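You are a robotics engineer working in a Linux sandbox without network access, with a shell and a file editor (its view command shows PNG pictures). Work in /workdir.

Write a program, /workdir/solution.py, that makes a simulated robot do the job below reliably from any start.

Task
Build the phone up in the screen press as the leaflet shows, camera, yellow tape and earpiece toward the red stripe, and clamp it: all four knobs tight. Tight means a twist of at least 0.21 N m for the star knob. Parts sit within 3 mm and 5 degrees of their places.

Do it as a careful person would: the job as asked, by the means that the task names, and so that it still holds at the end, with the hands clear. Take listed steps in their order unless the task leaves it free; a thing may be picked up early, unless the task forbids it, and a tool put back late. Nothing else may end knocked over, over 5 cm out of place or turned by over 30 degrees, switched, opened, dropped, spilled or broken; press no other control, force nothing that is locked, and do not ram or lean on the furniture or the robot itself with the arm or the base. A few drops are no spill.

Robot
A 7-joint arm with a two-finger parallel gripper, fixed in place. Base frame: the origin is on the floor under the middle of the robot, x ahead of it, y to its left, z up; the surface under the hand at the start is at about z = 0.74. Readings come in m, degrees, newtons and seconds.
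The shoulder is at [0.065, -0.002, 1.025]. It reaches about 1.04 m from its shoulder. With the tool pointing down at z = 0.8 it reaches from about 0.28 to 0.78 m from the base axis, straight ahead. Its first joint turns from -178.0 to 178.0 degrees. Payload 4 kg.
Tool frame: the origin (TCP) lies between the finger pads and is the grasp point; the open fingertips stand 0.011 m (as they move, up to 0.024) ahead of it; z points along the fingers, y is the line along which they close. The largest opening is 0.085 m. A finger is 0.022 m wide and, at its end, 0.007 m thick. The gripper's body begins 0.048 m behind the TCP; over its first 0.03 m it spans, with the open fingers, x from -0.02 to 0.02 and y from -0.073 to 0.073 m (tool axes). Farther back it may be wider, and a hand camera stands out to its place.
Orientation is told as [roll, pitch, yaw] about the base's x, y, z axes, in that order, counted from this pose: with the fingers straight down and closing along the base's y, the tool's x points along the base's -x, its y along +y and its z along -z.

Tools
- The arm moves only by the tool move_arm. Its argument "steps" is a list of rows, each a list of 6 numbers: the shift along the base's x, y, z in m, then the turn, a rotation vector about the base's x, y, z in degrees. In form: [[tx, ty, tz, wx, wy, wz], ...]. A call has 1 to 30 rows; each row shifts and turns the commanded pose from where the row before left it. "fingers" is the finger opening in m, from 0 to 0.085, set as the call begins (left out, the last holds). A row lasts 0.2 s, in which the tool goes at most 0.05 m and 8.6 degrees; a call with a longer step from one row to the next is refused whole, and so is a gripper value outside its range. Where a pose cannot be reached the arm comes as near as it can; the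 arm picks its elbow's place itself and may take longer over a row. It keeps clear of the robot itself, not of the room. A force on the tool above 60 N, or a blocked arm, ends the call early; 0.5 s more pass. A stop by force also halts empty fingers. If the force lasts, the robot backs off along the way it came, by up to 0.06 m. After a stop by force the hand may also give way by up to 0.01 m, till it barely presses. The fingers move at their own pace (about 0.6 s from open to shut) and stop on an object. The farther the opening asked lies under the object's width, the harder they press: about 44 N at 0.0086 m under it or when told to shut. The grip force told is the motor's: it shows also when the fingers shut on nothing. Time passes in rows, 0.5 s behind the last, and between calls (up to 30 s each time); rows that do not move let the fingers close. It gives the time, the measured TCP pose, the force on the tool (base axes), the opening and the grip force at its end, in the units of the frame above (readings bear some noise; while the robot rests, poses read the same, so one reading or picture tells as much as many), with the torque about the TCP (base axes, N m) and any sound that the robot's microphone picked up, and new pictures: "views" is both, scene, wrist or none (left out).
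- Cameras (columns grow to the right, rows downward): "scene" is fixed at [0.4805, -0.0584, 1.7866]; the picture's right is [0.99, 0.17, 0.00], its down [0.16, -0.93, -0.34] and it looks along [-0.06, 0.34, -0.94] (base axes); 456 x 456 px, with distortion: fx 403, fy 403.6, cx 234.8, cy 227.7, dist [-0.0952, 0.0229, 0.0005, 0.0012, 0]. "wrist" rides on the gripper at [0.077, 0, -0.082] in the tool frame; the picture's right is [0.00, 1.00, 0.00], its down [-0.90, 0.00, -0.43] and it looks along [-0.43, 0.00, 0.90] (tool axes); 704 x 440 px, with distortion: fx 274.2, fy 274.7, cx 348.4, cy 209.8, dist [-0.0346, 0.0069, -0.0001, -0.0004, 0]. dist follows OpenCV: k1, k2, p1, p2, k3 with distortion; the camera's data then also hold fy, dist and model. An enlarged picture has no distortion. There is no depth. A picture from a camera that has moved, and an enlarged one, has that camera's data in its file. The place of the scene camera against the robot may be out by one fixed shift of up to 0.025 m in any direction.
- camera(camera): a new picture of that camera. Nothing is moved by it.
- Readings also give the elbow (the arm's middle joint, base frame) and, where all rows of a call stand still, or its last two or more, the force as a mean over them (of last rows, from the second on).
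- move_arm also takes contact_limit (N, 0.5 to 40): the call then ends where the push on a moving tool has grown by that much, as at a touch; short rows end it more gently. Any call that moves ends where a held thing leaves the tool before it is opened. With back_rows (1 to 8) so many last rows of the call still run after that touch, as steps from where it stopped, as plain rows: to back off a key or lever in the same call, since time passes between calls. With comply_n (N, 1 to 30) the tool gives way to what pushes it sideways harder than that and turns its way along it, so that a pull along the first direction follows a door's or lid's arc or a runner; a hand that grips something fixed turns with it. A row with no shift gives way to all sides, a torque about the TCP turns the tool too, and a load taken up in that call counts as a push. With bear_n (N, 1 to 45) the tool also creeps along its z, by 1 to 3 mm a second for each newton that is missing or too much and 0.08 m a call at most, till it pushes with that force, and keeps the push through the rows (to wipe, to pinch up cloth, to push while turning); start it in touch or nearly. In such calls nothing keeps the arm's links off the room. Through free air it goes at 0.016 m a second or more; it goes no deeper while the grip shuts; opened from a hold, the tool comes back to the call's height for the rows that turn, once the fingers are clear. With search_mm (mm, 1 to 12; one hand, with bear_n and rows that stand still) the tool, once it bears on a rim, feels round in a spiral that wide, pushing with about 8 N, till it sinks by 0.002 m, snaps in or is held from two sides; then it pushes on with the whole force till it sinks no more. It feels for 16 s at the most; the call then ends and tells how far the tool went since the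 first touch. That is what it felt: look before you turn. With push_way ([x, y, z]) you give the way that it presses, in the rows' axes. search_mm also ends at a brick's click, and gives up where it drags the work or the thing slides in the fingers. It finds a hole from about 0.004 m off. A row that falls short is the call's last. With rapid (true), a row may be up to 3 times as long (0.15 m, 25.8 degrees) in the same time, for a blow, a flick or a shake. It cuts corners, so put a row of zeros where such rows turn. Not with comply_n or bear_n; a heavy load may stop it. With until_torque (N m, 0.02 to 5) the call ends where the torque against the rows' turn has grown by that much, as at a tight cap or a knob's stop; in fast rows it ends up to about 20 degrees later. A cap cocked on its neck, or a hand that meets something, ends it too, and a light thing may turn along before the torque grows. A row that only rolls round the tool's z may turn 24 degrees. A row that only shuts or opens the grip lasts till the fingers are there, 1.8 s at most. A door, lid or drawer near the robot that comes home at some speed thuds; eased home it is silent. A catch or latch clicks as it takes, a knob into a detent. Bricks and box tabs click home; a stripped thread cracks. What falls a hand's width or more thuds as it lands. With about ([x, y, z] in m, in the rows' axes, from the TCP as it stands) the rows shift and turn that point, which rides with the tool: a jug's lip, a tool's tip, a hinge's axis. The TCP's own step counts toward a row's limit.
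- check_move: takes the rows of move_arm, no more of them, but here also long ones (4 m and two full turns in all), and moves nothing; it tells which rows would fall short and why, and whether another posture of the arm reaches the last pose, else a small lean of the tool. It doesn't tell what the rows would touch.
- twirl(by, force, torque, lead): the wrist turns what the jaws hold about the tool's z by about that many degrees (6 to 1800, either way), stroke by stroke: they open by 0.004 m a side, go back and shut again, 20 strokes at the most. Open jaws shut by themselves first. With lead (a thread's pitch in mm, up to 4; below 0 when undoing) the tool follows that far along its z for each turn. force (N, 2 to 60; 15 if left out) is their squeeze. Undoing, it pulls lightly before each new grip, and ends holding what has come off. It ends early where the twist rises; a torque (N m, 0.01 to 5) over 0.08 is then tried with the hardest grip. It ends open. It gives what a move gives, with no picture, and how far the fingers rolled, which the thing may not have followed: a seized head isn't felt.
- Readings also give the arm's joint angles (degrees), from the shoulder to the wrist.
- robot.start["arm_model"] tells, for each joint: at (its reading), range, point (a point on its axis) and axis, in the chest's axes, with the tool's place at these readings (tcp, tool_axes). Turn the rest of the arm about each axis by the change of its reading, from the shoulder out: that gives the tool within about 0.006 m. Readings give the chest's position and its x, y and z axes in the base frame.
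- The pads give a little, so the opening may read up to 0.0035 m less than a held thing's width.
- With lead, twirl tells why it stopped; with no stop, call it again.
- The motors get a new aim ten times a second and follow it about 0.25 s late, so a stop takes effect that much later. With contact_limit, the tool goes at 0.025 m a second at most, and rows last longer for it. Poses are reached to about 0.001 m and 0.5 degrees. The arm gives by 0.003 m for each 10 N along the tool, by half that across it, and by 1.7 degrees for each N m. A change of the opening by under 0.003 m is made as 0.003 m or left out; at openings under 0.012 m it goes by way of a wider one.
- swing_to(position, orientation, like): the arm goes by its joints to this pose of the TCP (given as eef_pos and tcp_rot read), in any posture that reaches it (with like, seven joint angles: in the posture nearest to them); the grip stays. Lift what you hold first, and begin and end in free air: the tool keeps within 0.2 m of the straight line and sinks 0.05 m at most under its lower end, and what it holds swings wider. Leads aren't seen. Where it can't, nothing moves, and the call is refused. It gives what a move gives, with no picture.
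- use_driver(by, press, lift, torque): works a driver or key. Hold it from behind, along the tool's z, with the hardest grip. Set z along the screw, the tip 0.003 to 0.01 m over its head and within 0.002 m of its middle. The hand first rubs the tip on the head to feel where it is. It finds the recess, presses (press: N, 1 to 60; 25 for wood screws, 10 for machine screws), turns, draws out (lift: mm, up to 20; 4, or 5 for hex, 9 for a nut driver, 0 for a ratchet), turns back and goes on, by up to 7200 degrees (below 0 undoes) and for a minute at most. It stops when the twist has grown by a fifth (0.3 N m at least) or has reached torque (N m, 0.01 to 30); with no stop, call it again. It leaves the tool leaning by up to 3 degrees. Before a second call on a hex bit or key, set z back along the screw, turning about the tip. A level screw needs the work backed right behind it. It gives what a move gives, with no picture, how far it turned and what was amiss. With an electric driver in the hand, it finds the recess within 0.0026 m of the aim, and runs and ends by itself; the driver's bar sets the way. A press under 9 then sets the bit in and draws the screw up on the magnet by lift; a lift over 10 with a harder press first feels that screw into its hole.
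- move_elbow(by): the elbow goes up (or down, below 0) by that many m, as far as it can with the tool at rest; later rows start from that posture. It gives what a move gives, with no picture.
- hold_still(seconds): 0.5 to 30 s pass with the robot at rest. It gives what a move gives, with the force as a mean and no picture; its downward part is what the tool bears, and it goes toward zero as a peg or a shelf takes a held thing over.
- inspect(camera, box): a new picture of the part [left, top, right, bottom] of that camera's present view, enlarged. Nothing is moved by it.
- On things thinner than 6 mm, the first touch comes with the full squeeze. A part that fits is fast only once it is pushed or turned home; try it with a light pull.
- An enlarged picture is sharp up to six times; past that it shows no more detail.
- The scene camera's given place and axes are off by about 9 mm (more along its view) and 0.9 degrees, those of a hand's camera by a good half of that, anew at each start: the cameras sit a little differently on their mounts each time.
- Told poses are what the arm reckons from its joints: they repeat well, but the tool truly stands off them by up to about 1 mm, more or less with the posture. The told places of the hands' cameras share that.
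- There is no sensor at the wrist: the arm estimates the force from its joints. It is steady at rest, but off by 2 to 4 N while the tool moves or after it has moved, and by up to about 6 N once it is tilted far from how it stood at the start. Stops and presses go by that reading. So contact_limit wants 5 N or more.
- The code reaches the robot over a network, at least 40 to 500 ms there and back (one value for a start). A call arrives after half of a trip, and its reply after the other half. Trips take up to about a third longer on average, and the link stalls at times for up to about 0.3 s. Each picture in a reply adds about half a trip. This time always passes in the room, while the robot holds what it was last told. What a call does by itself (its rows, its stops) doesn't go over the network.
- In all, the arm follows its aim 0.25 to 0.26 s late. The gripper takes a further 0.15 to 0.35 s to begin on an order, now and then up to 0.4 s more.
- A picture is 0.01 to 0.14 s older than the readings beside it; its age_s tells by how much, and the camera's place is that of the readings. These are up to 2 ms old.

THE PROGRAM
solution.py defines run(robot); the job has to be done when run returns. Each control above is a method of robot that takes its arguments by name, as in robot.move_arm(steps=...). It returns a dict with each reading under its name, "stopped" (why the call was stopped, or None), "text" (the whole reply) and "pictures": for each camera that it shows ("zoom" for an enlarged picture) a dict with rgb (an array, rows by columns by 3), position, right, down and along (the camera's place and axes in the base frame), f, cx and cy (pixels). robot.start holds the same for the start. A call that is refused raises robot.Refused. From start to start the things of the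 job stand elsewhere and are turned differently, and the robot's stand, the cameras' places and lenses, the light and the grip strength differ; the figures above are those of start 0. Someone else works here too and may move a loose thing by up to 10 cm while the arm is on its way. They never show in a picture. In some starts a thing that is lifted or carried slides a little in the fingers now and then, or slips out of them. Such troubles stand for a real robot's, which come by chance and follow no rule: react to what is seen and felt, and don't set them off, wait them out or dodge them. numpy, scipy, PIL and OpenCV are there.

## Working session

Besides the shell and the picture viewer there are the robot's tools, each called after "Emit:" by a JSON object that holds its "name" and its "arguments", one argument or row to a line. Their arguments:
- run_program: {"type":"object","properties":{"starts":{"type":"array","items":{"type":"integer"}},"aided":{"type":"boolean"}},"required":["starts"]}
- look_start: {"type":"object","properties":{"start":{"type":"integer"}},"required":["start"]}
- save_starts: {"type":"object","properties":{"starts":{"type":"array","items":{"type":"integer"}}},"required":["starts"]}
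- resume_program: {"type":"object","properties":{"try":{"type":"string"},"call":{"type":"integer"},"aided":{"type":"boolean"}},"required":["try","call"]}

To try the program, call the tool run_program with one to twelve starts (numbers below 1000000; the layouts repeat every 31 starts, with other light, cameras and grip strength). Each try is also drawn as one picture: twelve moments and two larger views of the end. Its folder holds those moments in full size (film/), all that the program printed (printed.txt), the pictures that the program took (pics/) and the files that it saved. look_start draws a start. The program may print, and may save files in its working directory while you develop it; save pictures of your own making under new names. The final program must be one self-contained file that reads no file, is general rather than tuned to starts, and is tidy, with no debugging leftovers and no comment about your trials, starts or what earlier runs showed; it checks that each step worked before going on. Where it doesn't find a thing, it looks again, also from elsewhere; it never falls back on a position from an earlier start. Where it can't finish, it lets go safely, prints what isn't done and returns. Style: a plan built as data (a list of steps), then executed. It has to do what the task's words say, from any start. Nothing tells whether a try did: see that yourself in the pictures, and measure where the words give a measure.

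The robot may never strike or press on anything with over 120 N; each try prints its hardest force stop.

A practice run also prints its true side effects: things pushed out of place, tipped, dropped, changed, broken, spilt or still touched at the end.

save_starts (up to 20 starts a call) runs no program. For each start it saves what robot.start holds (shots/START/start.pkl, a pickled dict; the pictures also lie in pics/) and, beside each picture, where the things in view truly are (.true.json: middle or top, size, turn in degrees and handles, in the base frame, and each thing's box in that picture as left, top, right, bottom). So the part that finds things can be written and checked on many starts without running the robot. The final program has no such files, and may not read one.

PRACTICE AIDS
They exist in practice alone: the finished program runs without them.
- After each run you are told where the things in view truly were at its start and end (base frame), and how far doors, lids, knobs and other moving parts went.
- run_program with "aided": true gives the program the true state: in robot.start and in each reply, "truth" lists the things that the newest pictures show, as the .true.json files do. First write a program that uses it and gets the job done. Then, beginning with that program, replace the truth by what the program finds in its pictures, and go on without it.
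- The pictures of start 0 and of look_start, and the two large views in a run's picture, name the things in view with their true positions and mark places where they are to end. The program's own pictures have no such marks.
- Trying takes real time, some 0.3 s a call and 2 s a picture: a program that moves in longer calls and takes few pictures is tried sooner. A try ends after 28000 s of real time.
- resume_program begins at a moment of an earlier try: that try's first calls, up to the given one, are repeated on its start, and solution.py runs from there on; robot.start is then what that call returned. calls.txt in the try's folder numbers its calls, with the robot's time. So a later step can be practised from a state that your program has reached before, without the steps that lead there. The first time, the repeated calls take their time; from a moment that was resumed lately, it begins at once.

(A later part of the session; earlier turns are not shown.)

```bash
cd /workdir && cat src/40_hand.py src/45_recognise.py src/50_arm.py
```

```text
# ---------------------------------------------------------------- the hand, and what is in its way

DOWN = np.diag([-1.0, 1.0, -1.0])


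def fingertip(opening):
    """How far the fingertips stand ahead of the TCP; they move on an arc as they shut."""
    return np.sqrt(0.0575 ** 2 - (opening / 2 - 0.0057) ** 2) - 0.033


@lru_cache(maxsize=None)
def _hand_solids(opening):
    face, tip = opening / 2, fingertip(opening * MM) / MM
    solids = []
    for side in (-1, 1):
        pad = [(face, tip), (face + 7.5, tip), (face + 7.5, tip - 38), (face, tip - 38)]
        links = [(face, tip - 36), (face + 12, tip - 36), (face + 33, tip - 43), (face + 35, tip - 51),
                 (72, -68), (72, -92), (min(face, 20), -92)]
        for outline, half in ((pad, 11), (links, 19)):
            solids.append(Solid(np.array([(x, side * y, z) for y, z in outline for x in (-half, half)]) * MM))
    return solids + [block(-20, 20, -40, 40, -92, -48)]


def hand_solids(opening):
    """Finger, links, finger, links and palm, in the tool's frame."""
    return _hand_solids(round(opening / MM * 2) / 2)


WRIST = [Solid(circle(0, 0, 30, -62, 12), circle(0, 0, 44, -80, 12), circle(0, 0, 46, -320, 12)),
         block(40, 104, -26, 26, -118, -68), block(-72, -30, -24, 24, -125, -72),
         block(30, 90, -50, 50, -175, -135)]


def skin(solid, pitch):
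    """Points all over a solid's surface."""
    points = []
    for corners in solid.points[ConvexHull(solid.points).simplices]:
        n = int(np.ceil(np.linalg.norm(corners - np.roll(corners, 1, 0), axis=1).max() / pitch))
        shares = np.array([(i, j, n - i - j) for i in range(n + 1) for j in range(n + 1 - i)]) / n
        points.append(shares @ corners)
    points = np.vstack([solid.points] + points)
    keep = np.unique(np.round(points / pitch), axis=0, return_index=True)[1]
    return np.vstack([solid.points, points[keep]])


@lru_cache(maxsize=None)
def _hand_skin(opening):
    pitches = [3 * MM, 7 * MM, 3 * MM, 7 * MM, 9 * MM]
    return np.vstack([skin(s, p) for s, p in zip(_hand_solids(opening), pitches)]
                     + [skin(s, 14 * MM) for s in WRIST])


def hand_skin(opening):
    return _hand_skin(round(opening / MM))


@lru_cache(maxsize=None)
def part_skin(shape):
    return np.vstack([skin(solid, 3 * MM) for solid in shape.solids])


@dataclass
class Box:
    """An obstacle: a box about a pose, its upright edges rounded by `radius`."""
    T: np.ndarray
    half: np.ndarray
    radius: float = 0.0

    def distance(self, points):
        over = np.abs((points - self.T[:3, 3]) @ self.T[:3, :3]) - self.half
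        a, b = over[:, 0] + self.radius, over[:, 1] + self.radius
        side = np.hypot(np.maximum(a, 0), np.maximum(b, 0)) + np.minimum(np.maximum(a, b), 0) - self.radius
        up = over[:, 2]
        return np.hypot(np.maximum(side, 0), np.maximum(up, 0)) + np.minimum(np.maximum(side, up), 0)


def boxes(solids, T):
    """Obstacles for solids at a pose."""
    result = []
    for solid in solids:
        low, high = solid.points.min(0), solid.points.max(0)
        half = (high - low) / 2
        widest = np.linalg.norm(solid.points[:, :2] - (low + high)[:2] / 2, axis=1).max()
        radius = half[:2].min() if widest < 1.05 * half[:2].max() and half[:2].min() > 0.8 * widest else 0.0
        result.append(Box(T @ pose(p=(low + high) / 2), half, radius))
    return result


def clearance(points, obstacles, enough=0.02):
    """The least distance from the points to the obstacles, up to `enough`."""
    low, high, least = points.min(0), points.max(0), enough
    for box in obstacles:
        span = np.abs(box.T[:3, :3]) @ box.half + max(least, 0)
        a, b = box.T[:3, 3] - span, box.T[:3, 3] + span
        if (a < high).all() and (b > low).all():
            near = points[points[:, 2] < b[2]]
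            least = min(least, box.distance(near).min())
    return least


# ---------------------------------------------------------------- how a small part lies

SMALL_PAINTS = {STOP: ('blue',), KNOB: ('plain', 'yellow'), SPACER: ('yellow',)}
SPINS = {STOP: np.arange(0, 360, 12), KNOB: np.arange(0, 60, 10), SPACER: [0]}

# The ways in which a part rests on a level top: which of its directions is up, and how
# many times, as a rule, it must be set down anew before it can be built in.
RESTS = {
    STOP: [((0, 0, 1), 0), ((-0.48, -0.48, 0.735), 0.3), ((-0.58, 0, 0.815), 0.1), ((0, -0.58, 0.815), 0.1),
           ((1, 0, 0), 1), ((0, 1, 0), 1), ((-1, -1, 0), 1), ((0, 0, -1), 2)],
    KNOB: [((0, 0, 1), 0), ((0, 0, -1), 2), ((0.77, 0, 0.64), 1), ((0.68, 0.39, 0.62), 1),
           ((1, 0, 0), 1), ((0.87, 0.5, 0), 1)],
    SPACER: [((0, 0, 1), 0), ((0, 0, -1), 0), ((1, 0, 0), 1)]}
CENTRES = {STOP: (2.1, 2.1, 5.8), KNOB: (0, 0, 12), SPACER: (0, 0, 5)}


def directions(count):
    """Evenly spread directions."""
    k = np.arange(count) + 0.5
    z, a = 1 - 2 * k / count, k * np.pi * (3 - np.sqrt(5))
    return np.vstack([Z, -Z, np.c_[np.sqrt(1 - z * z) * np.cos(a), np.sqrt(1 - z * z) * np.sin(a), z]])


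@lru_cache(maxsize=None)
def attitudes(shape):
    """Evenly spread attitudes of a shape."""
    spins = np.array([turn(Z, spin) for spin in SPINS[shape]])
    return np.vstack([aligning(Z, axis) @ spins for axis in directions(300)])


@lru_cache(maxsize=None)
def set_downs(shape):
    """Directions to have up as a part is let go.

    Each comes with the set-downs still needed, how far it tumbles, and how far off a worse outcome is.
    """
    first = ups = directions(1000)
    corners = shape.points - np.array(CENTRES[shape]) * MM
    for _ in range(300):
        feet = corners[(ups @ corners.T).argmin(1)]
        ups = unit(ups + 0.01 * unit(feet - (feet * ups).sum(1)[:, None] * ups))
    counts = np.array([rest_of(shape, pose(aligning(up, Z)))[1] for up in ups])
    result = []
    for k in np.r_[0, 1:len(first):2]:
        away = np.degrees(np.arccos(np.clip(first @ first[k], -1, 1)))
        count = counts[away < 14].max()
        result.append((first[k], count, angle(first[k], ups[k]), away[counts > count + 0.45].min(initial=90)))
    return result


def patch(shape, view, near, others):
    """The mask of the part's paint about a place in a picture, or None."""
    shares = paints(view, 1.5)
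    mask = sum(shares[..., PAINTS.index(paint)] for paint in SMALL_PAINTS[shape]) > 0.5
    scale = view.scale(near)
    if shape is KNOB:
        mask &= shares[..., PAINTS.index('table')] < 0.9
        grey = view.cover([(solid, T) for solid, T in others if solid.tint != 'red' and T[2, 3] > TABLE_LEVEL + 0.005])
        mask &= ~grey | (shares[..., PAINTS.index('dim')] + shares[..., PAINTS.index('yellow')] > 0.5)
        mask &= ~view.cover([(solid, T) for solid, T in others if solid.tint in ('dark', 'yellow')])
    mask &= ~view.cover(view.hand)
    mask = cv2.morphologyEx(np.uint8(mask), cv2.MORPH_CLOSE, disc(2.5 * MM * scale))
    mask = cv2.morphologyEx(mask, cv2.MORPH_OPEN, disc((6 if shape is KNOB else 2.5) * MM * scale))
    _, labels, stats, middles = cv2.connectedComponentsWithStats(mask)
    areas = stats[:, 4] / (scale * MM) ** 2
    off = np.linalg.norm(middles - view.project(near), axis=1) / scale
    fitting = [k for k in range(1, len(areas)) if areas[k] > 70 and off[k] < 0.022]
    return labels == min(fitting, key=lambda k: off[k]) if fitting else None


def outline_fit(shape, views, masks, near, turns):
    """For each attitude, the pose whose outlines come closest to the masks; the closest first."""
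    normals, limits = [], []
    for view, mask in zip(views, masks):
        rays = view.rays(cv2.convexHull(cv2.findNonZero(np.uint8(mask))))
        sight = unit(rays.mean(0))
        side = aligning(Z, sight) @ circle(0, 0, 1 / MM, 0, 20).T
        slopes = ((rays / (rays @ sight)[:, None]) @ side).max(0)
        normals.append(unit(side.T - slopes[:, None] * sight))
        limits.append(normals[-1] @ (view.eye - near))
    normals, limits = np.vstack(normals), np.concatenate(limits)
    corners = np.float32(shape.points[ConvexHull(shape.points).vertices] - shape.middle)
    gaps = limits - np.vstack([(np.float32(normals @ some) @ corners.T).max(2)
                               for some in np.array_split(turns, 1 + len(turns) // 300)])
    places = gaps @ normals @ np.linalg.inv(normals.T @ normals + 0.02 * np.eye(3))
    misfit = np.abs(gaps - places @ normals.T).mean(1)
    return [pose(turns[k], near + places[k] - turns[k] @ shape.middle) for k in np.argsort(misfit)[:400]]


def unlike(shape, poses, count, degrees):
    """The first few poses that differ from each other."""
    chosen = []
    for T in poses:
        gaps = (angle(T[:3, 2], other[:3, 2]) if shape is SPACER else apart(T, other)[1] for other in chosen)
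        if len(chosen) < count and min(gaps, default=180) > degrees:
            chosen.append(T)
    return chosen


def lowest(shape, T):
    points = apply(T, shape.points)
    return points[points[:, 2].argmin()]


def rest_of(shape, T):
    """The pose nearest to T in which the part would rest, and its count of set-downs."""
    ups = [(unit(up), count) for up, count in RESTS[shape]]
    if shape is not STOP:
        ups[2:] = [(unit(np.r_[T[2, :2], 0]), 1)]
    up, count = max(ups, key=lambda rest: rest[0] @ T[2, :3])
    R, middle = aligning(T[:3, :3] @ up, Z) @ T[:3, :3], apply(T, shape.middle)
    return pose(R, middle - R @ shape.middle), count


def canonical(shape, T):
    """A spacer looks the same either way up and at any spin: give it its z up and its y level."""
    if shape is not SPACER:
        return T
    R = turn(Z, heading(T[:3, 2] * np.sign(T[2, 2]))) @ turn(Y, min(angle(T[:3, 2], Z), angle(T[:3, 2], -Z)))
    return pose(R, apply(T, shape.middle) - R @ shape.middle)


def likeness(shape, T, views, masks):
    """How well a pose explains the masks and the paints in them, from 0 to 1."""
    shares = []
    for view, mask in zip(views, masks):
        cover = view.cover(placed(shape, T))
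        shares.append((cover & mask).sum() / (cover | mask).sum())
        if shape is KNOB:
            star, hub = view.cover(placed(shape, T)[:-1]), view.cover(placed(shape, T)[-1:])
            hub &= True if T[:3, 2] @ (view.eye - apply(T, [0, 0, 8.5 * MM])) < 0 else ~star
            brass = mask & (paints(view, 1.5)[..., PAINTS.index('yellow')] > 0.5)
            shares[-1] -= 0.5 * (brass ^ hub).sum() / cover.sum()
    return np.mean(shares)


def recognise(shape, views, near, ground, others):
    """The best fit of a small part to enlarged pictures, and its lead over the other ways to lie."""
    seen = [(view, patch(shape, view, near, others)) for view in views]
    seen = [(view, mask) for view, mask in seen if mask is not None]
    if len(seen) < 2:
        return Fit(np.eye(4), 0.0), 0.0
    views, masks = zip(*seen)

    def worth(result):
        foot = lowest(shape, result.T)
        afloat = max(abs(foot[2] - ground(foot)) / MM - 2, 0)
        afloat += 1.5 * (ground(foot) > ground(apply(result.T, shape.middle)))
        return (result.score + likeness(shape, result.T, views, masks)) / 2 - min(0.04 * afloat, 0.2)

    resting, thorough = [], len(views) > 2
    for up, _ in RESTS[shape]:
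        turns = np.array([turn(Z, yaw) @ aligning(unit(up), Z) for yaw in range(0, 360, 3)])
        if shape is not STOP and abs(up[2]) == 1:
            turns = turns[:20 if shape is KNOB else 1]
        guesses = unlike(shape, outline_fit(shape, views, masks, near, turns), 10 if shape is KNOB else 2, 7)
        guesses += [pose(R, near - R @ shape.middle) for R in turns[::4] if thorough]
        for T, level in product(guesses, {ground(near + 8 * MM * way) for way in (X, -X, Y, -Y)}):
            T = shifted(T, Z * (level - lowest(shape, T)[2]))
            resting.append(slide(shape, T, views, 18 if thorough else 7, others))
    resting = sorted(resting, key=lambda result: -result.score)[:30]
    resting.sort(key=lambda result: -result.score - 0.5 * likeness(shape, result.T, views, masks))
    starts = [result.T for result in resting[:8 if thorough else 4]]
    starts += [fit(shape, T, views, (4, 2), belief(T, (6, 6, 6), (40, 40, 40)), others, 0.1).T
               for T in unlike(shape, outline_fit(shape, views, masks, near, attitudes(shape)), 4, 28)]
    fine = [fit(shape, T, views, (1.5, 1, 0.7, 0.4), belief(T, (4, 4, 4), (15, 15, 15)), others, 0.4) for T in starts]
    best, *rest = sorted((Fit(result.T, worth(result)) for result in fine), key=lambda f: -f.score)
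    rivals = [other.score for other in rest if 30 < angle(other.T[:3, 2], best.T[:3, 2]) < (150 if shape is SPACER else 181)]
    return best, best.score - max(rivals, default=0)


# ---------------------------------------------------------------- the arm

class Chain:
    """The arm's kinematics, from the model that the robot gives."""

    def __init__(self, start):
        model = start['arm_model']
        chest = pose(Rotation.from_matrix(np.transpose(start['chest axes'])).as_matrix(), start['chest position'])
        self.at, self.range = np.array(model['at']), np.array(model['range'])
        self.points = apply(chest, model['point'])
        self.axes = unit(np.array(model['axis']) @ chest[:3, :3].T)
        self.tool = chest @ pose(Rotation.from_matrix(np.transpose(model['tool_axes'])).as_matrix(), model['tcp'])
        self.shoulder = np.r_[self.points[0, :2], self.points[1, 2]]
        joints = [self.points[1], self.points[3], self.points[5], self.tool[:3, 3]]
        self.upper, self.fore, self.hand = np.linalg.norm(np.diff(joints, axis=0), axis=1)

    def forward(self, joints):
        T = np.eye(4)
        for point, axis, change in zip(self.points, self.axes, joints - self.at):
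            R = turn(axis, change)
            T = T @ pose(R, point - R @ point)
        return T @ self.tool

    @staticmethod
    def way(a, b, step):
        """The joint angles between two postures."""
        return np.linspace(a, b, int(np.abs(b - a).max() / step) + 3)[1:-1]

    def posture(self, T, spare=0):
        """Joint angles for a tool pose with the elbow up, or None. `spare` keeps farther from the arm's limits."""
        wrist = T[:3, 3] - self.hand * T[:3, 2] - self.shoulder
        span, out = np.linalg.norm(wrist), np.hypot(*wrist[:2])
        if span > self.upper + self.fore - (3 + 4 * spare) * MM or out < 0.165 + 5 * MM * spare:
            return None
        elbow = np.arccos((span ** 2 - self.upper ** 2 - self.fore ** 2) / (2 * self.upper * self.fore))
        lift = np.arctan2(out, wrist[2]) - np.arctan2(self.fore * np.sin(elbow), self.upper + self.fore * np.cos(elbow))
        base, lift, elbow = heading(wrist), np.degrees(lift), np.degrees(elbow)
        R = (turn(Z, base) @ turn(Y, lift + elbow)).T @ T[:3, :3] @ turn(Z, 180)
        bend = angle(R[:, 2], Z)
        joints = np.array([base, lift, 0, elbow, -heading(R[:, 2]), bend, -heading([-R[2, 0], R[2, 1]])])
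        margin = np.array([3, 3, 3, 3, 38, 2, 5]) + 2.5 * spare
        inside = (joints > self.range[:, 0] + margin) & (joints < self.range[:, 1] - margin)
        return joints if inside.all() and bend > 12 + 2 * spare else None


def tool_pose(reading):
    return pose(Rotation.from_euler('xyz', reading['tcp_rot'], degrees=True).as_matrix() @ DOWN, reading['eef_pos'])


def rows_between(A, B, step=0.04, spin=8.0):
    d = difference(B, A)
    row = np.r_[d[:3], np.degrees(d[3:])]
    n = int(max(1, np.ceil(np.linalg.norm(row[:3]) / step), np.ceil(np.linalg.norm(row[3:]) / spin)))
    return [(row / n).tolist()] * n


REST = [0.0] * 6


class Arm:
    """Moves and pictures. `T` is the tool's measured pose and `aim` the commanded one."""

    def __init__(self, robot):
        self.robot, self.chain = robot, Chain(robot.start)
        self.offset, self.mount, self.pairs = np.zeros(6), np.eye(4), []
        self.note(robot.start)
        self.aim = self.T
        self.lens = View(robot.start['pictures']['wrist'])
        self.camera = inv(self.T) @ self.lens.told

    def note(self, reading, still=False):
        self.reading, self.still = reading, still
        self.T = nudged(tool_pose(reading), self.offset)
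        self.joints = np.array(reading['joint angles'])
        self.opening = reading['opening']
        self.force = np.array(reading['wrist_force'])
        if 'left the tool' in str(reading.get('stopped')):
            self.aim = self.T
            raise Slip('the part slipped out of the fingers')
        return reading

    def rows(self, rows, **options):
        """Run rows; tells whether they ran to their end."""
        for first in range(0, len(rows), 30):
            some = rows[first:first + 30]
            self.note(self.robot.move_arm(steps=some, **options))
            for row in some:
                self.aim = nudged(self.aim, np.r_[row[:3], np.radians(row[3:])])
            shift, spin = apart(self.aim, self.T)
            if self.reading['stopped'] or 'bear_n' in options or shift > 8 * MM or spin > 3:
                self.aim = self.T
                return False
        return True

    def line(self, T, step=0.04, **options):
        return self.rows(rows_between(self.aim, T, step) + [REST], **options)

    def shift(self, by, step=0.04, **options):
        return self.line(shifted(self.aim, by), step, **options)

    def fingers(self, opening):
        self.rows([REST] * 2, fingers=float(np.clip(opening, 0, 0.085)))
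        for _ in range(4):
            before = self.opening
            self.rows([REST])
            if abs(self.opening - before) < 0.15 * MM:
                break

    def swing(self, T, joints):
        """Go to a pose by the joints, or else by rows along the same way; tells whether it got there."""
        asked = nudged(T, -self.offset)
        orientation = Rotation.from_matrix(asked[:3, :3] @ DOWN).as_euler('xyz', degrees=True)
        try:
            self.note(self.robot.swing_to(position=asked[:3, 3].tolist(), orientation=orientation.tolist(),
                                          like=joints.tolist()))
        except self.robot.Refused:
            way = [self.aim] + [self.chain.forward(q) for q in self.chain.way(self.joints, joints, 6)] + [T]
            return self.rows(sum(map(rows_between, way, way[1:]), []) + [REST])
        arrived = not self.reading['stopped'] and apart(T, self.T)[0] < 8 * MM
        self.aim = T if arrived else self.T
        return arrived

    def misses(self, T):
        """How far, as seen from above, the fingertips stand off their place at a tool pose."""
        tips = np.array([[-0.02, 0, 0.02], [0.02, 0, 0.02]])
        return max(map(gap, apply(T, tips), apply(self.T, tips)))

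    def settle(self, T, within):
        """Come close to a pose. The joints stick, so each try comes in anew by the same short run."""
        sideways = unit(np.cross(Z, T[:3, 3] - self.chain.shoulder))
        aim = T
        for count in range(10):
            away = nudged(aim, np.r_[3 * MM * (sideways + Z), -T[:3, 2] * np.radians(1.2)])
            if not self.rows(rows_between(self.aim, away) + [REST] + rows_between(away, aim) + [REST] * 4):
                return
            self.still, off = True, difference(T, self.T)
            if self.misses(T) < within * (1 + count / 10) and abs(off[2]) < 0.7 * MM:
                return
            aim = nudged(aim, 0.7 * off * [1, 1, 1, 0, 0, 1])

    def view(self, picture):
        """A picture from the hand. Its camera's place also tells where the tool stands."""
        view = View(picture, self.mount)
        self.pairs.append((tool_pose(self.reading), view.told))
        self.T = view.told @ inv(self.camera)
        view.hand = [(solid, self.T) for solid in hand_solids(self.opening)]
        return view

    def reconcile(self):
        """Find the fixed offset between the tool's readings and the places told for its camera."""
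        def errors(d):
            gaps = [difference(nudged(T, d[:6]) @ nudged(self.camera, d[6:]), told) for T, told in self.pairs]
            return np.r_[np.ravel(np.array(gaps) * [1, 1, 1, 0.17, 0.17, 0.17]) / (0.15 * MM),
                         d[:3] / (np.array([1, 1, 0.1]) * MM), d[3:6] / np.radians(0.1)]

        d = least_squares(errors, np.zeros(12), x_scale=MM).x
        self.aim, self.T = (nudged(T, d[:6] - self.offset) for T in (self.aim, self.T))
        self.offset, self.camera = d[:6], nudged(self.camera, d[6:])

    def rest(self):
        """Wait till the arm has crept to its aim."""
        if not self.still:
            self.note(self.robot.hold_still(seconds=0.6), True)

    def picture(self):
        self.rest()
        return self.view(self.robot.camera(camera='wrist')['pictures']['wrist'])

    def zoom(self, points, border=0.006):
        """An enlarged picture from the hand that shows the points."""
        self.rest()
        self.lens.T = self.T @ self.camera @ self.mount
        pixels = self.lens.project(points)
        extra = border * self.lens.scale(np.mean(points, 0))
        low, high = pixels.min(0) - extra, pixels.max(0) + extra
        size = self.lens.size
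        half = size / 2 * np.clip(((high - low) / size).max(), 1 / 6, 0.99)
        middle = np.clip((low + high) / 2, half, size - half)
        box = np.round(np.r_[middle - half, middle + half]).astype(int).tolist()
        return self.view(self.robot.inspect(camera='wrist', box=box)['pictures']['zoom'])

    def looking(self, target, distance, R):
        """The tool pose, turned as R, that has the target at this distance in the picture's middle."""
        camera = self.camera @ self.mount
        return pose(R, target - R @ (distance * camera[:3, 2] + camera[:3, 3]))
```

```bash
cd /workdir && cat src/55_grips.py src/58_plan.py src/60_bench.py
```

```text
# ---------------------------------------------------------------- how the parts can be held

@dataclass
class Grips:
    """Poses of the tool in a part's frame, the part's width at each and how weak a hold that is."""
    poses: np.ndarray
    widths: np.ndarray
    weakness: np.ndarray

    def __add__(self, other):
        return Grips(*(np.concatenate(pair) for pair in zip(vars(self).values(), vars(other).values())))

    def __getitem__(self, some):
        return Grips(self.poses[some], self.widths[some], self.weakness[some])

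    def leans(self, up):
        """How far the tool leans with this direction of the part up."""
        return np.degrees(np.arccos(np.clip(-self.poses[:, :3, 2] @ up, -1, 1)))

    def lowest(self, up, play):
        """The level of the fingertips' lowest corner along this direction, shut or opened by `play`."""
        x, y, z, origin = np.abs(self.poses[:, :3, 0] @ up), np.abs(self.poses[:, :3, 1] @ up), \
            self.poses[:, :3, 2] @ up, self.poses[:, :3, 3] @ up
        return np.minimum(*(origin + z * fingertip(opening) - x * 11 * MM - y * (opening / 2 + 7.5 * MM)
                            for opening in (self.widths, self.widths + play)))


def grips_at(axis, way, points, width, weakness):
    """The grips that close along `axis`, point along `way` and have the fingertips at the points (mm)."""
    poses = [pose(R, point * MM - way * fingertip(width * MM))
             for R in (np.column_stack([np.cross(y, way), y, way]) for y in (axis, -axis)) for point in points]
    return Grips(np.array(poses).reshape(-1, 4, 4), np.full(len(poses), width * MM), np.tile(weakness, 2))


def slanted_grips(axis, width, corner, across, along, weakness=0.0):
    """Grips from all sides on a patch (mm) that both pads can press."""
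    spots = np.array(corner) + [a * np.array(across) + b * np.array(along)
                                for a, b in product(np.linspace(0, 1, 7), np.linspace(0, 1, 13))]
    axis, middle, grips = unit(axis), spots.mean(0), []
    depth, aside = np.array(list(product(np.arange(-1, 10), (0, -3, 3, -6, 6)))).T[:, :, None]
    for way in (turn(axis, spin) @ (-Z if abs(axis[2]) < 0.5 else X) for spin in range(0, 360, 5)):
        side = np.cross(axis, way)
        share = (((spots - middle) @ way < depth - 1) & (np.abs((spots - middle) @ side - aside) < 10.5)).mean(1)
        cost = weakness + 6 * (1 - share) ** 2 + np.abs(aside[:, 0]) / 8 + np.abs(depth[:, 0] - 7) / 10
        grips.append(grips_at(axis, way, (middle + depth * way + aside * side)[share > 0.3], width, cost[share > 0.3]))
    return sum(grips[1:], grips[0])


def edge_grips(axis, width, length, top, deepest=-6.5, middle=0.0, weakness=0.0):
    """Grips from above on two edges (mm) of a flat part. The deeper, the farther it can slide and still be held."""
    spots = [(aside, tips) for aside in (0, 6, -6, 14, -14, 26, -26, 40, -40) for tips in np.arange(top - 1.5, deepest - 0.1, -0.5)
             if abs(aside) < length / 2 - 6]
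    points = np.array([(middle + aside) * np.abs(np.cross(axis, Z)) + tips * Z for aside, tips in spots])
    cost = np.array([weakness + abs(aside) / 10 + abs(top - tips - 11.5) / 2 for aside, tips in spots])
    some = [grips_at(axis, turn(axis, lean) @ -Z, points, width, cost + abs(lean) / 5) for lean in (0, -15, 15)]
    return sum(some[1:], some[0])


@lru_cache(maxsize=None)
def grips_of(shape):
    if shape is STOP:
        return (slanted_grips(Y, 21, (-6, 4.5, 0), (9, 0, 0), (0, 0, 12))
                + slanted_grips(X, 21, (4.5, -6, 0), (0, 9, 0), (0, 0, 12))
                + slanted_grips((1, -1, 0), 29.7, (4.5, 4.5, 0), (0, 0, 0), (0, 0, 12), 0.5)
                + slanted_grips(Z, 23, (-1.8, -1.8, 2), (3.6, 0, 0), (0, 3.6, 0), 6))
    if shape is SPACER:
        return sum((slanted_grips(turn(Z, spin) @ X, 19, (0, 0, 0), (0, 0, 0), (0, 0, 10))
                    for spin in range(0, 180, 15)), slanted_grips(Z, 10, (-6, -6, 5), (12, 0, 0), (0, 12, 0), 1))
    if shape is KNOB:
        some = [slanted_grips(turn(Z, spin) @ X, 28.5, (0, 0, 9), (0, 0, 0), (0, 0, 10.5)) for spin in range(0, 180, 30)]
        return sum(some[1:], some[0])
    if shape is BOARD:
        return (edge_grips(X, 36.8, 50, 1.2) + edge_grips(Y, 50, 36.8, 1.2, weakness=0.5)
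                + edge_grips(Y, 44, 23, 3.9, 1.7, -5))
    if shape is BATTERY:
        return edge_grips(X, 56.4, 50, 4.5) + edge_grips(Y, 50, 56.4, 4.5, weakness=0.5)
    half_x, half_y, top = shape.points.max(0) / MM
    return edge_grips(X, 2 * half_x, 2 * half_y, top) if shape is BAR else edge_grips(Y, 2 * half_y, 2 * half_x, top)


# ---------------------------------------------------------------- the job

ANY_YAW, LEAD = tuple(range(0, 360, 30)), 1.25


@dataclass(eq=False)
class Surveying:
    """The press, the other fixtures and the parts are found."""
    name: str
    tries: int


@dataclass(eq=False)
class Fitting:
    """A step of the leaflet: parts of one shape, and their seats on the press.

    `entry`: how high (mm) over its seat a part first meets anything.
    `margin`: how far (mm) beside its seat it still finds its way in.
    `thread`: how much (mm) of that way it is screwed.
    `push`: the force (N) that takes it down.
    `yaws`: the turns about z that leave it the same.
    `lean`: how far the hand may lean while it sets the part in.
    `guide`: the thing whose edges show where the seat is.
    """
    name: str
    shape: Shape
    seats: list
    entry: float
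    margin: float = 1.4
    thread: float = 0.0
    push: float = 6.0
    yaws: tuple = (0,)
    lean: float = 16.0
    guide: Shape = PRESS

    def nearest(self, goal, T):
        """A seat, turned as near to pose T as leaves the part the same."""
        way = (inv(goal) @ T)[:3, 0]
        yaws = [heading(way)] if self.yaws is ANY_YAW else self.yaws
        return goal @ flat(0, 0, 0, max(yaws, key=lambda yaw: turn(Z, yaw)[:, 0] @ way))

    def holds(self, goal, T):
        """Whether a part at pose T sits in a seat."""
        off = (apply(T, self.shape.points) - apply(self.nearest(goal, T), self.shape.points)) / MM
        return np.hypot(*off.T[:2]).max() < 3 and off[:, 2].max() < 2.2 + 0.6 * self.thread


@dataclass(eq=False)
class Clamping:
    """The knobs are turned crosswise, by `turn` degrees a round, till all hold against the round's torque (N m).

    The later rounds ask for less, since the pads of a weak hand slip on a knob that is well tight.
    """
    name: str
    knobs: Fitting
    turn: float
    torques: tuple


def seat(x, y, z, yaw=0):
    return flat(x * MM, y * MM, z * MM, yaw)


KNOBS = Fitting('star knobs', KNOB, [seat(x, y, 40.1) for x, y in STUDS], 7.4, thread=6.4, push=4, yaws=ANY_YAW, lean=1)
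PLAN = [
    Surveying('survey', tries=3),
    Fitting('corner stops', STOP, [seat(x, y, 0, 90 * k) for k, (x, y) in enumerate(HOLES)], 9.5, push=10, lean=23),
    Fitting('housing', HOUSING, [seat(0, 0, 0)], 13.5),
    Fitting('logic board', BOARD, [seat(39.6, 0, 2.2)], 5.8, margin=0.8, guide=HOUSING),
    Fitting('battery', BATTERY, [seat(-12.95, 0, 2.2)], 5.8, margin=0.8, guide=HOUSING),
    Fitting('screen', SCREEN, [seat(0, 0, 8)], 5.5),
    Fitting('pressure pad', PAD, [seat(0, 0, 11.3)], 2.2, yaws=(0, 180)),
    Fitting('clamp bars', BAR, [seat(x, 0, 20.1) for x in (-32, 32)], 27.4, yaws=(0, 180)),
    Fitting('spacers', SPACER, [seat(x, y, 30.1) for x, y in STUDS], 17.4, yaws=ANY_YAW, lean=23),
    KNOBS,
    Clamping('clamp', KNOBS, turn=140, torques=(0.4,) * 2 + (0.31,) * 3 + (0.26,) * 7)]


# ---------------------------------------------------------------- what is known of the bench

FLAT_PARTS = {HOUSING: 1, BOARD: 1, BATTERY: 1, SCREEN: 1, PAD: 1, BAR: 2}
PHONE_PARTS, SMALL_PARTS = (HOUSING, BOARD, BATTERY, SCREEN, PAD), (STOP, KNOB, SPACER)
BLOBS = {STOP: (6, 110, 1400), KNOB: (10, 190, 1900), SPACER: (3, 130, 1100)}
ROUGH = {STOP: cylinder(0, 0, 15, -12, 12), KNOB: cylinder(0, 0, 17, -12, 14), SPACER: cylinder(0, 0, 12, -12, 6)}


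@dataclass(eq=False)
class Thing:
    """A part. Until it is `measured`, a small part's pose tells no more than its place.

    The part with the least `doubt` is taken first. `tries` counts the attempts since it was last lifted.
    """
    shape: Shape
    T: np.ndarray
    measured: bool = False
    doubt: float = 0.0
    tries: int = 0

    @property
    def rough(self):
        return self.shape in ROUGH and not self.measured

    @property
    def middle(self):
        return self.T[:3, 3] if self.rough else apply(self.T, self.shape.middle)

    @property
    def solids(self):
        return [ROUGH[self.shape]] if self.rough else self.shape.solids


class Bench:
    """The table, the fixtures on it, the loose parts and those that are built in.

    `duds` are places that only seemed to hold a part, and `spots` bare places to set one down on.
    `failed_grips` and `set_downs` are remembered so that a new try goes another way.
    """

    def __init__(self, shoulder):
        self.shoulder, self.level, self.outline = shoulder, TABLE_LEVEL, None
        self.fixtures, self.loose, self.built = {}, [], []
        self.duds, self.spots, self.failed_grips, self.set_downs = [], [], [], []

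    @property
    def press(self):
        return self.fixtures[PRESS]

    def guide(self, step):
        return next((thing for thing in self.built if thing.shape is step.guide), Thing(PRESS, self.press))

    def vacant(self, step):
        """The seats of a step that have no part yet."""
        return [T for T in (self.guide(step).T @ place for place in step.seats)
                if not any(thing.shape is step.shape and gap(thing.T[:3, 3], T[:3, 3]) < 0.02 for thing in self.built)]

    def inland(self, points):
        """How far points lie inside the table's edge."""
        return reduce(np.minimum, (-a * points[..., 0] - b * points[..., 1] - c for a, b, c in self.outline))

    def bodies(self, but=None):
        fixed = [(solid, T) for shape, T in self.fixtures.items() for solid in shape.solids]
        return fixed + [(solid, thing.T) for thing in self.built + self.loose
                        if thing is not but and not thing.rough for solid in thing.solids]

    def firm(self, but=None):
        """The obstacles that must not be touched."""
        result = [Box(pose(p=(0, 0, self.level - 1)), np.array([3, 3, 1.0]))]
        for shape, T in self.fixtures.items():
            if shape is LEAFLET:
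                result += boxes([block(-216, 216, 0, 345, -40, 3)], T @ LEAFLET_LEAN)
                result += boxes([block(-216, 216, 160, 260, 0, 150), block(-216, 216, 10, 260, 0, 6)], T)
            else:
                result += boxes(shape.solids, T)
        for thing in self.built + [thing for thing in self.loose if thing.shape in FLAT_PARTS]:
            if thing is not but:
                result += boxes(thing.solids, thing.T)
        return result

    def movable(self, but=None):
        return [box for thing in self.loose if thing is not but and thing.shape in SMALL_PARTS
                for box in boxes(thing.solids, thing.T)]

    def ground(self, point):
        """The height of what a thing at this place lies on."""
        heights = [self.level]
        supports = [(shape, T) for shape, T in self.fixtures.items() if shape is not LEAFLET]
        supports += [(thing.shape, thing.T) for thing in self.built if thing.shape in FLAT_PARTS]
        for shape, T in supports:
            for box in boxes(shape.solids, T) if gap(T[:3, 3], point) < shape.radius else ():
                if box.half[:2].min() > 8 * MM and (np.abs(apply(inv(box.T), point))[:2] < box.half[:2]).all():
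                    heights.append(box.T[2, 3] + box.half[2])
        return max(heights)

    def chart(self, views, middle, half, cell=2 * MM, height=14 * MM, screens=()):
        """A chart of a place, and which of its cells are free table top."""
        leaflet = placed(LEAFLET, self.fixtures[LEAFLET]) if LEAFLET in self.fixtures else []
        chart = Chart(views, np.r_[middle[:2], self.level + height], half, cell, leaflet + list(screens))
        near = np.linalg.norm((chart.points - self.shoulder)[..., :2], axis=-1) < REACH
        if self.outline is None:
            _, labels, stats, _ = cv2.connectedComponentsWithStats(np.uint8(chart.shares['table'] > 0.6))
            if len(stats) < 2 or stats[1:, 4].max() * cell ** 2 < 0.05:
                raise Trouble('the table is not in sight')
            table = labels == 1 + stats[1:, 4].argmax()
            edge = table & (cv2.erode(np.uint8(table), None, borderValue=0) == 0)
            self.outline = ConvexHull(chart.points[edge][:, :2]).equations
        return chart, near & chart.seen & (self.inland(chart.points) > -12 * MM)

    def find_fixtures(self, views):
        chart, free = self.chart(views, self.shoulder, REACH + 0.1, 2.5 * MM)
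        for shape in (LEAFLET, PRESS, TRAY, RACK):
            T, score = chart.find(shape.pattern, free)
            if score > 0.6 and not (shape is PRESS and PRESS in self.fixtures):
                T[2, 3] = self.level + (PRESS_HEIGHT * MM if shape is PRESS else 0)
                if shape is not PRESS:
                    T = fit(shape, T, views, (10, 5, 2), belief(T, (8, 8, 0.1), (0.01, 0.01, 3)), self.bodies()).T
                self.fixtures[shape] = T
                taken = (T @ flat(0, 0.5), 215, 500) if shape is LEAFLET else (T, 95, 66)
                free &= ~chart.inside(*taken)

    def find_flat(self, shape, chart, free, but=None):
        """The likeliest place of a flat part in a chart, or None."""
        for thing in self.built + self.loose:
            if thing.shape in FLAT_PARTS and thing is not but:
                free = free & ~chart.inside(thing.T, *(thing.shape.points.max(0)[:2] / MM))
        T, score = chart.find(shape.pattern, free & (self.inland(chart.points) > 0.02))
        T[2, 3] = self.level + REST_HEIGHT * MM
        return Thing(shape, T) if score > 0.6 else None

    def missing(self, shape):
        """How many parts of a shape are not accounted for."""
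        return FLAT_PARTS.get(shape, 4) - sum(thing.shape is shape for thing in self.built + self.loose)

    def add_blobs(self, shape, chart, paint, ground, bare):
        """List the blobs of paint with the size of a small part and ground around them, as far as parts are missing."""
        core, least, most = BLOBS[shape]
        mask = cv2.morphologyEx(np.uint8(paint > 0.5), cv2.MORPH_OPEN, disc(core * MM / chart.cell))
        count, labels = cv2.connectedComponents(mask)
        found = []
        for blob in (labels == k for k in range(1, count)):
            middle, area = chart.points[blob].mean(0), blob.sum() * (chart.cell / MM) ** 2
            away = np.linalg.norm(chart.points - middle, axis=-1) / MM
            ring = (away > 21) & (away < 27) & bare
            quality = (paint[blob].mean() * ground[ring].sum() / max(ring.sum(), 1)
                       * min(self.inland(middle) / 0.03 + 0.7, 1)
                       * 0.75 ** sum(kind is shape and gap(place, middle) < 0.02 for kind, place in self.duds))
            listed = any(gap(thing.middle, middle) < 17 * MM for thing in self.loose
                         if thing.shape is shape or (thing.shape, shape) == (KNOB, SPACER))
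            if least < area < most and away[blob].max() < 35 and quality > 0.35 and not listed:
                found.append(Thing(shape, flat(*middle[:2], self.ground(middle) + 12 * MM), doubt=1 - quality))
        self.loose += sorted(found, key=lambda thing: thing.doubt)[:max(self.missing(shape), 0)]

    def find_small(self, chart, free):
        """Add the small parts that lie on the table, the tray or the rack."""
        bare = ~chart.inside(self.press, 99, 70) & ~chart.inside(self.press, 118, 15)
        for thing in self.built + self.loose:
            if thing.shape in FLAT_PARTS:
                bare &= ~chart.inside(thing.T, *(thing.shape.points.max(0)[:2] / MM + 4))
        for shape in SMALL_PARTS:
            paint = chart.shares[SMALL_PAINTS[shape][0]] * (free & bare)
            self.add_blobs(shape, chart, paint, chart.shares['ground'] + chart.shares['blue'], bare)

    def find_strays(self, shape, views):
        """Add the small parts of a shape that have fallen on the press or on the parts that wait on the tray."""
        alike = [thing for thing in self.built + self.loose
                 if thing.shape is shape or (thing in self.loose and thing.shape in (HOUSING, BOARD, BATTERY, KNOB))]
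        screens = [(solid, thing.T) for thing in alike for solid in thing.solids]
        for place in (self.fixtures[fixture] for fixture in (PRESS, TRAY) if fixture in self.fixtures):
            if self.missing(shape) > 0:
                chart, free = self.chart(views, place[:3, 3], 0.17, height=0.032, screens=screens)
                paint = chart.shares['dim' if shape is KNOB else SMALL_PAINTS[shape][0]] * free
                self.add_blobs(shape, chart, paint, 0.6 * (1 - paint), free)

    def refresh(self, views, middle, half=0.14):
        """Bring the list of the small parts about a place up to date."""
        for thing in [thing for thing in self.loose if thing.shape in SMALL_PARTS and gap(thing.middle, middle) < half]:
            spot, _ = self.chart(views, thing.middle, 9 * MM, height=thing.middle[2] - self.level)
            if spot.seen.all() and sum(spot.shares[paint] for paint in SMALL_PAINTS[thing.shape]).mean() < 0.25:
                self.loose.remove(thing)
        self.find_small(*self.chart(views, middle, half))

    def find_parts(self, views):
        """List anew all parts that are not built in, and the bare spots to set one down on."""
        chart, free = self.chart(views, self.shoulder, REACH)
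        self.loose = []
        for shape in FLAT_PARTS:
            home = self.fixtures.get(RACK if shape is BAR else TRAY)
            areas = [free] if home is None else [free & chart.inside(home, 150, 150), free]
            for _ in range(self.missing(shape)):
                thing = next(filter(None, (self.find_flat(shape, chart, area) for area in areas)), None)
                self.loose += [thing] if thing else []
        self.find_small(chart, free)
        for shape in {TRAY, RACK} & set(self.fixtures):
            for ledge in boxes(shape.solids[1:], self.fixtures[shape]):
                free &= ~chart.inside(ledge.T, *ledge.half[:2] / MM + 5)
        room = np.maximum(*(cv2.distanceTransform(cv2.medianBlur(np.uint8(free & (chart.shares[paint] > 0.5)), 5),
                                                  cv2.DIST_L2, 5) for paint in ('table', 'wood')))
        self.spots = [(point, space) for point, space in zip(chart.points[::10, ::10].reshape(-1, 3),
                                                             room[::10, ::10].ravel() * chart.cell) if space > 0.03]

    def awkwardness(self, point, space):
        """How bad a place is for a part to lie on, given the free space around it."""
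        leaflet = apply(inv(self.fixtures[LEAFLET]), point)[:2] if LEAFLET in self.fixtures else np.ones(2)
        beside = np.linalg.norm(np.maximum(np.abs(leaflet - [0, 0.13]) - [0.21, 0.13], 0))
        return (abs(gap(point, self.shoulder) - 0.53) * 2 + max(0.08 - space, 0) * 10 + max(0.2 - beside, 0) * 2
                + max(0.12 - self.inland(point), 0) * 3)

    def way_out(self, thing):
        """The short shift that takes a part to a better place, with nothing in its way."""
        body = apply(thing.T, part_skin(thing.shape))
        body = body[body[:, 2] > body[:, 2].min() + 2 * MM]
        tall = [box for box in self.firm(thing) + self.movable(thing) if box.T[2, 3] + box.half[2] > body[:, 2].min()]
        now = clearance(body, tall)

        def cost(way):
            jammed = now - min(clearance(body + share * way, tall) for share in (0.15, 0.4, 0.7))
            return self.awkwardness(thing.middle + way, clearance(body + way, tall, 0.08)) + 200 * max(jammed, 0)

        return min(circle(0, 0, 28, 0, 24), key=cost)

    def bare_spots(self, thing):
        """A few places to set a part down on, with room for the hand on all sides, the best first."""
        def cost(spot):
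            point, space = spot
            space = min([space] + [gap(point, other.middle) - other.shape.radius
                                   for other in self.loose if other is not thing])
            return self.awkwardness(point, space) + 0.3 * gap(point, self.press[:3, 3]) + 0.2 * gap(point, thing.middle)

        chosen = []
        for point, _ in sorted(self.spots, key=cost):
            if len(chosen) < 4 and all(gap(point, other) > 0.05 for other in chosen):
                chosen.append(np.r_[point[:2], self.ground(point)])
        return chosen
```

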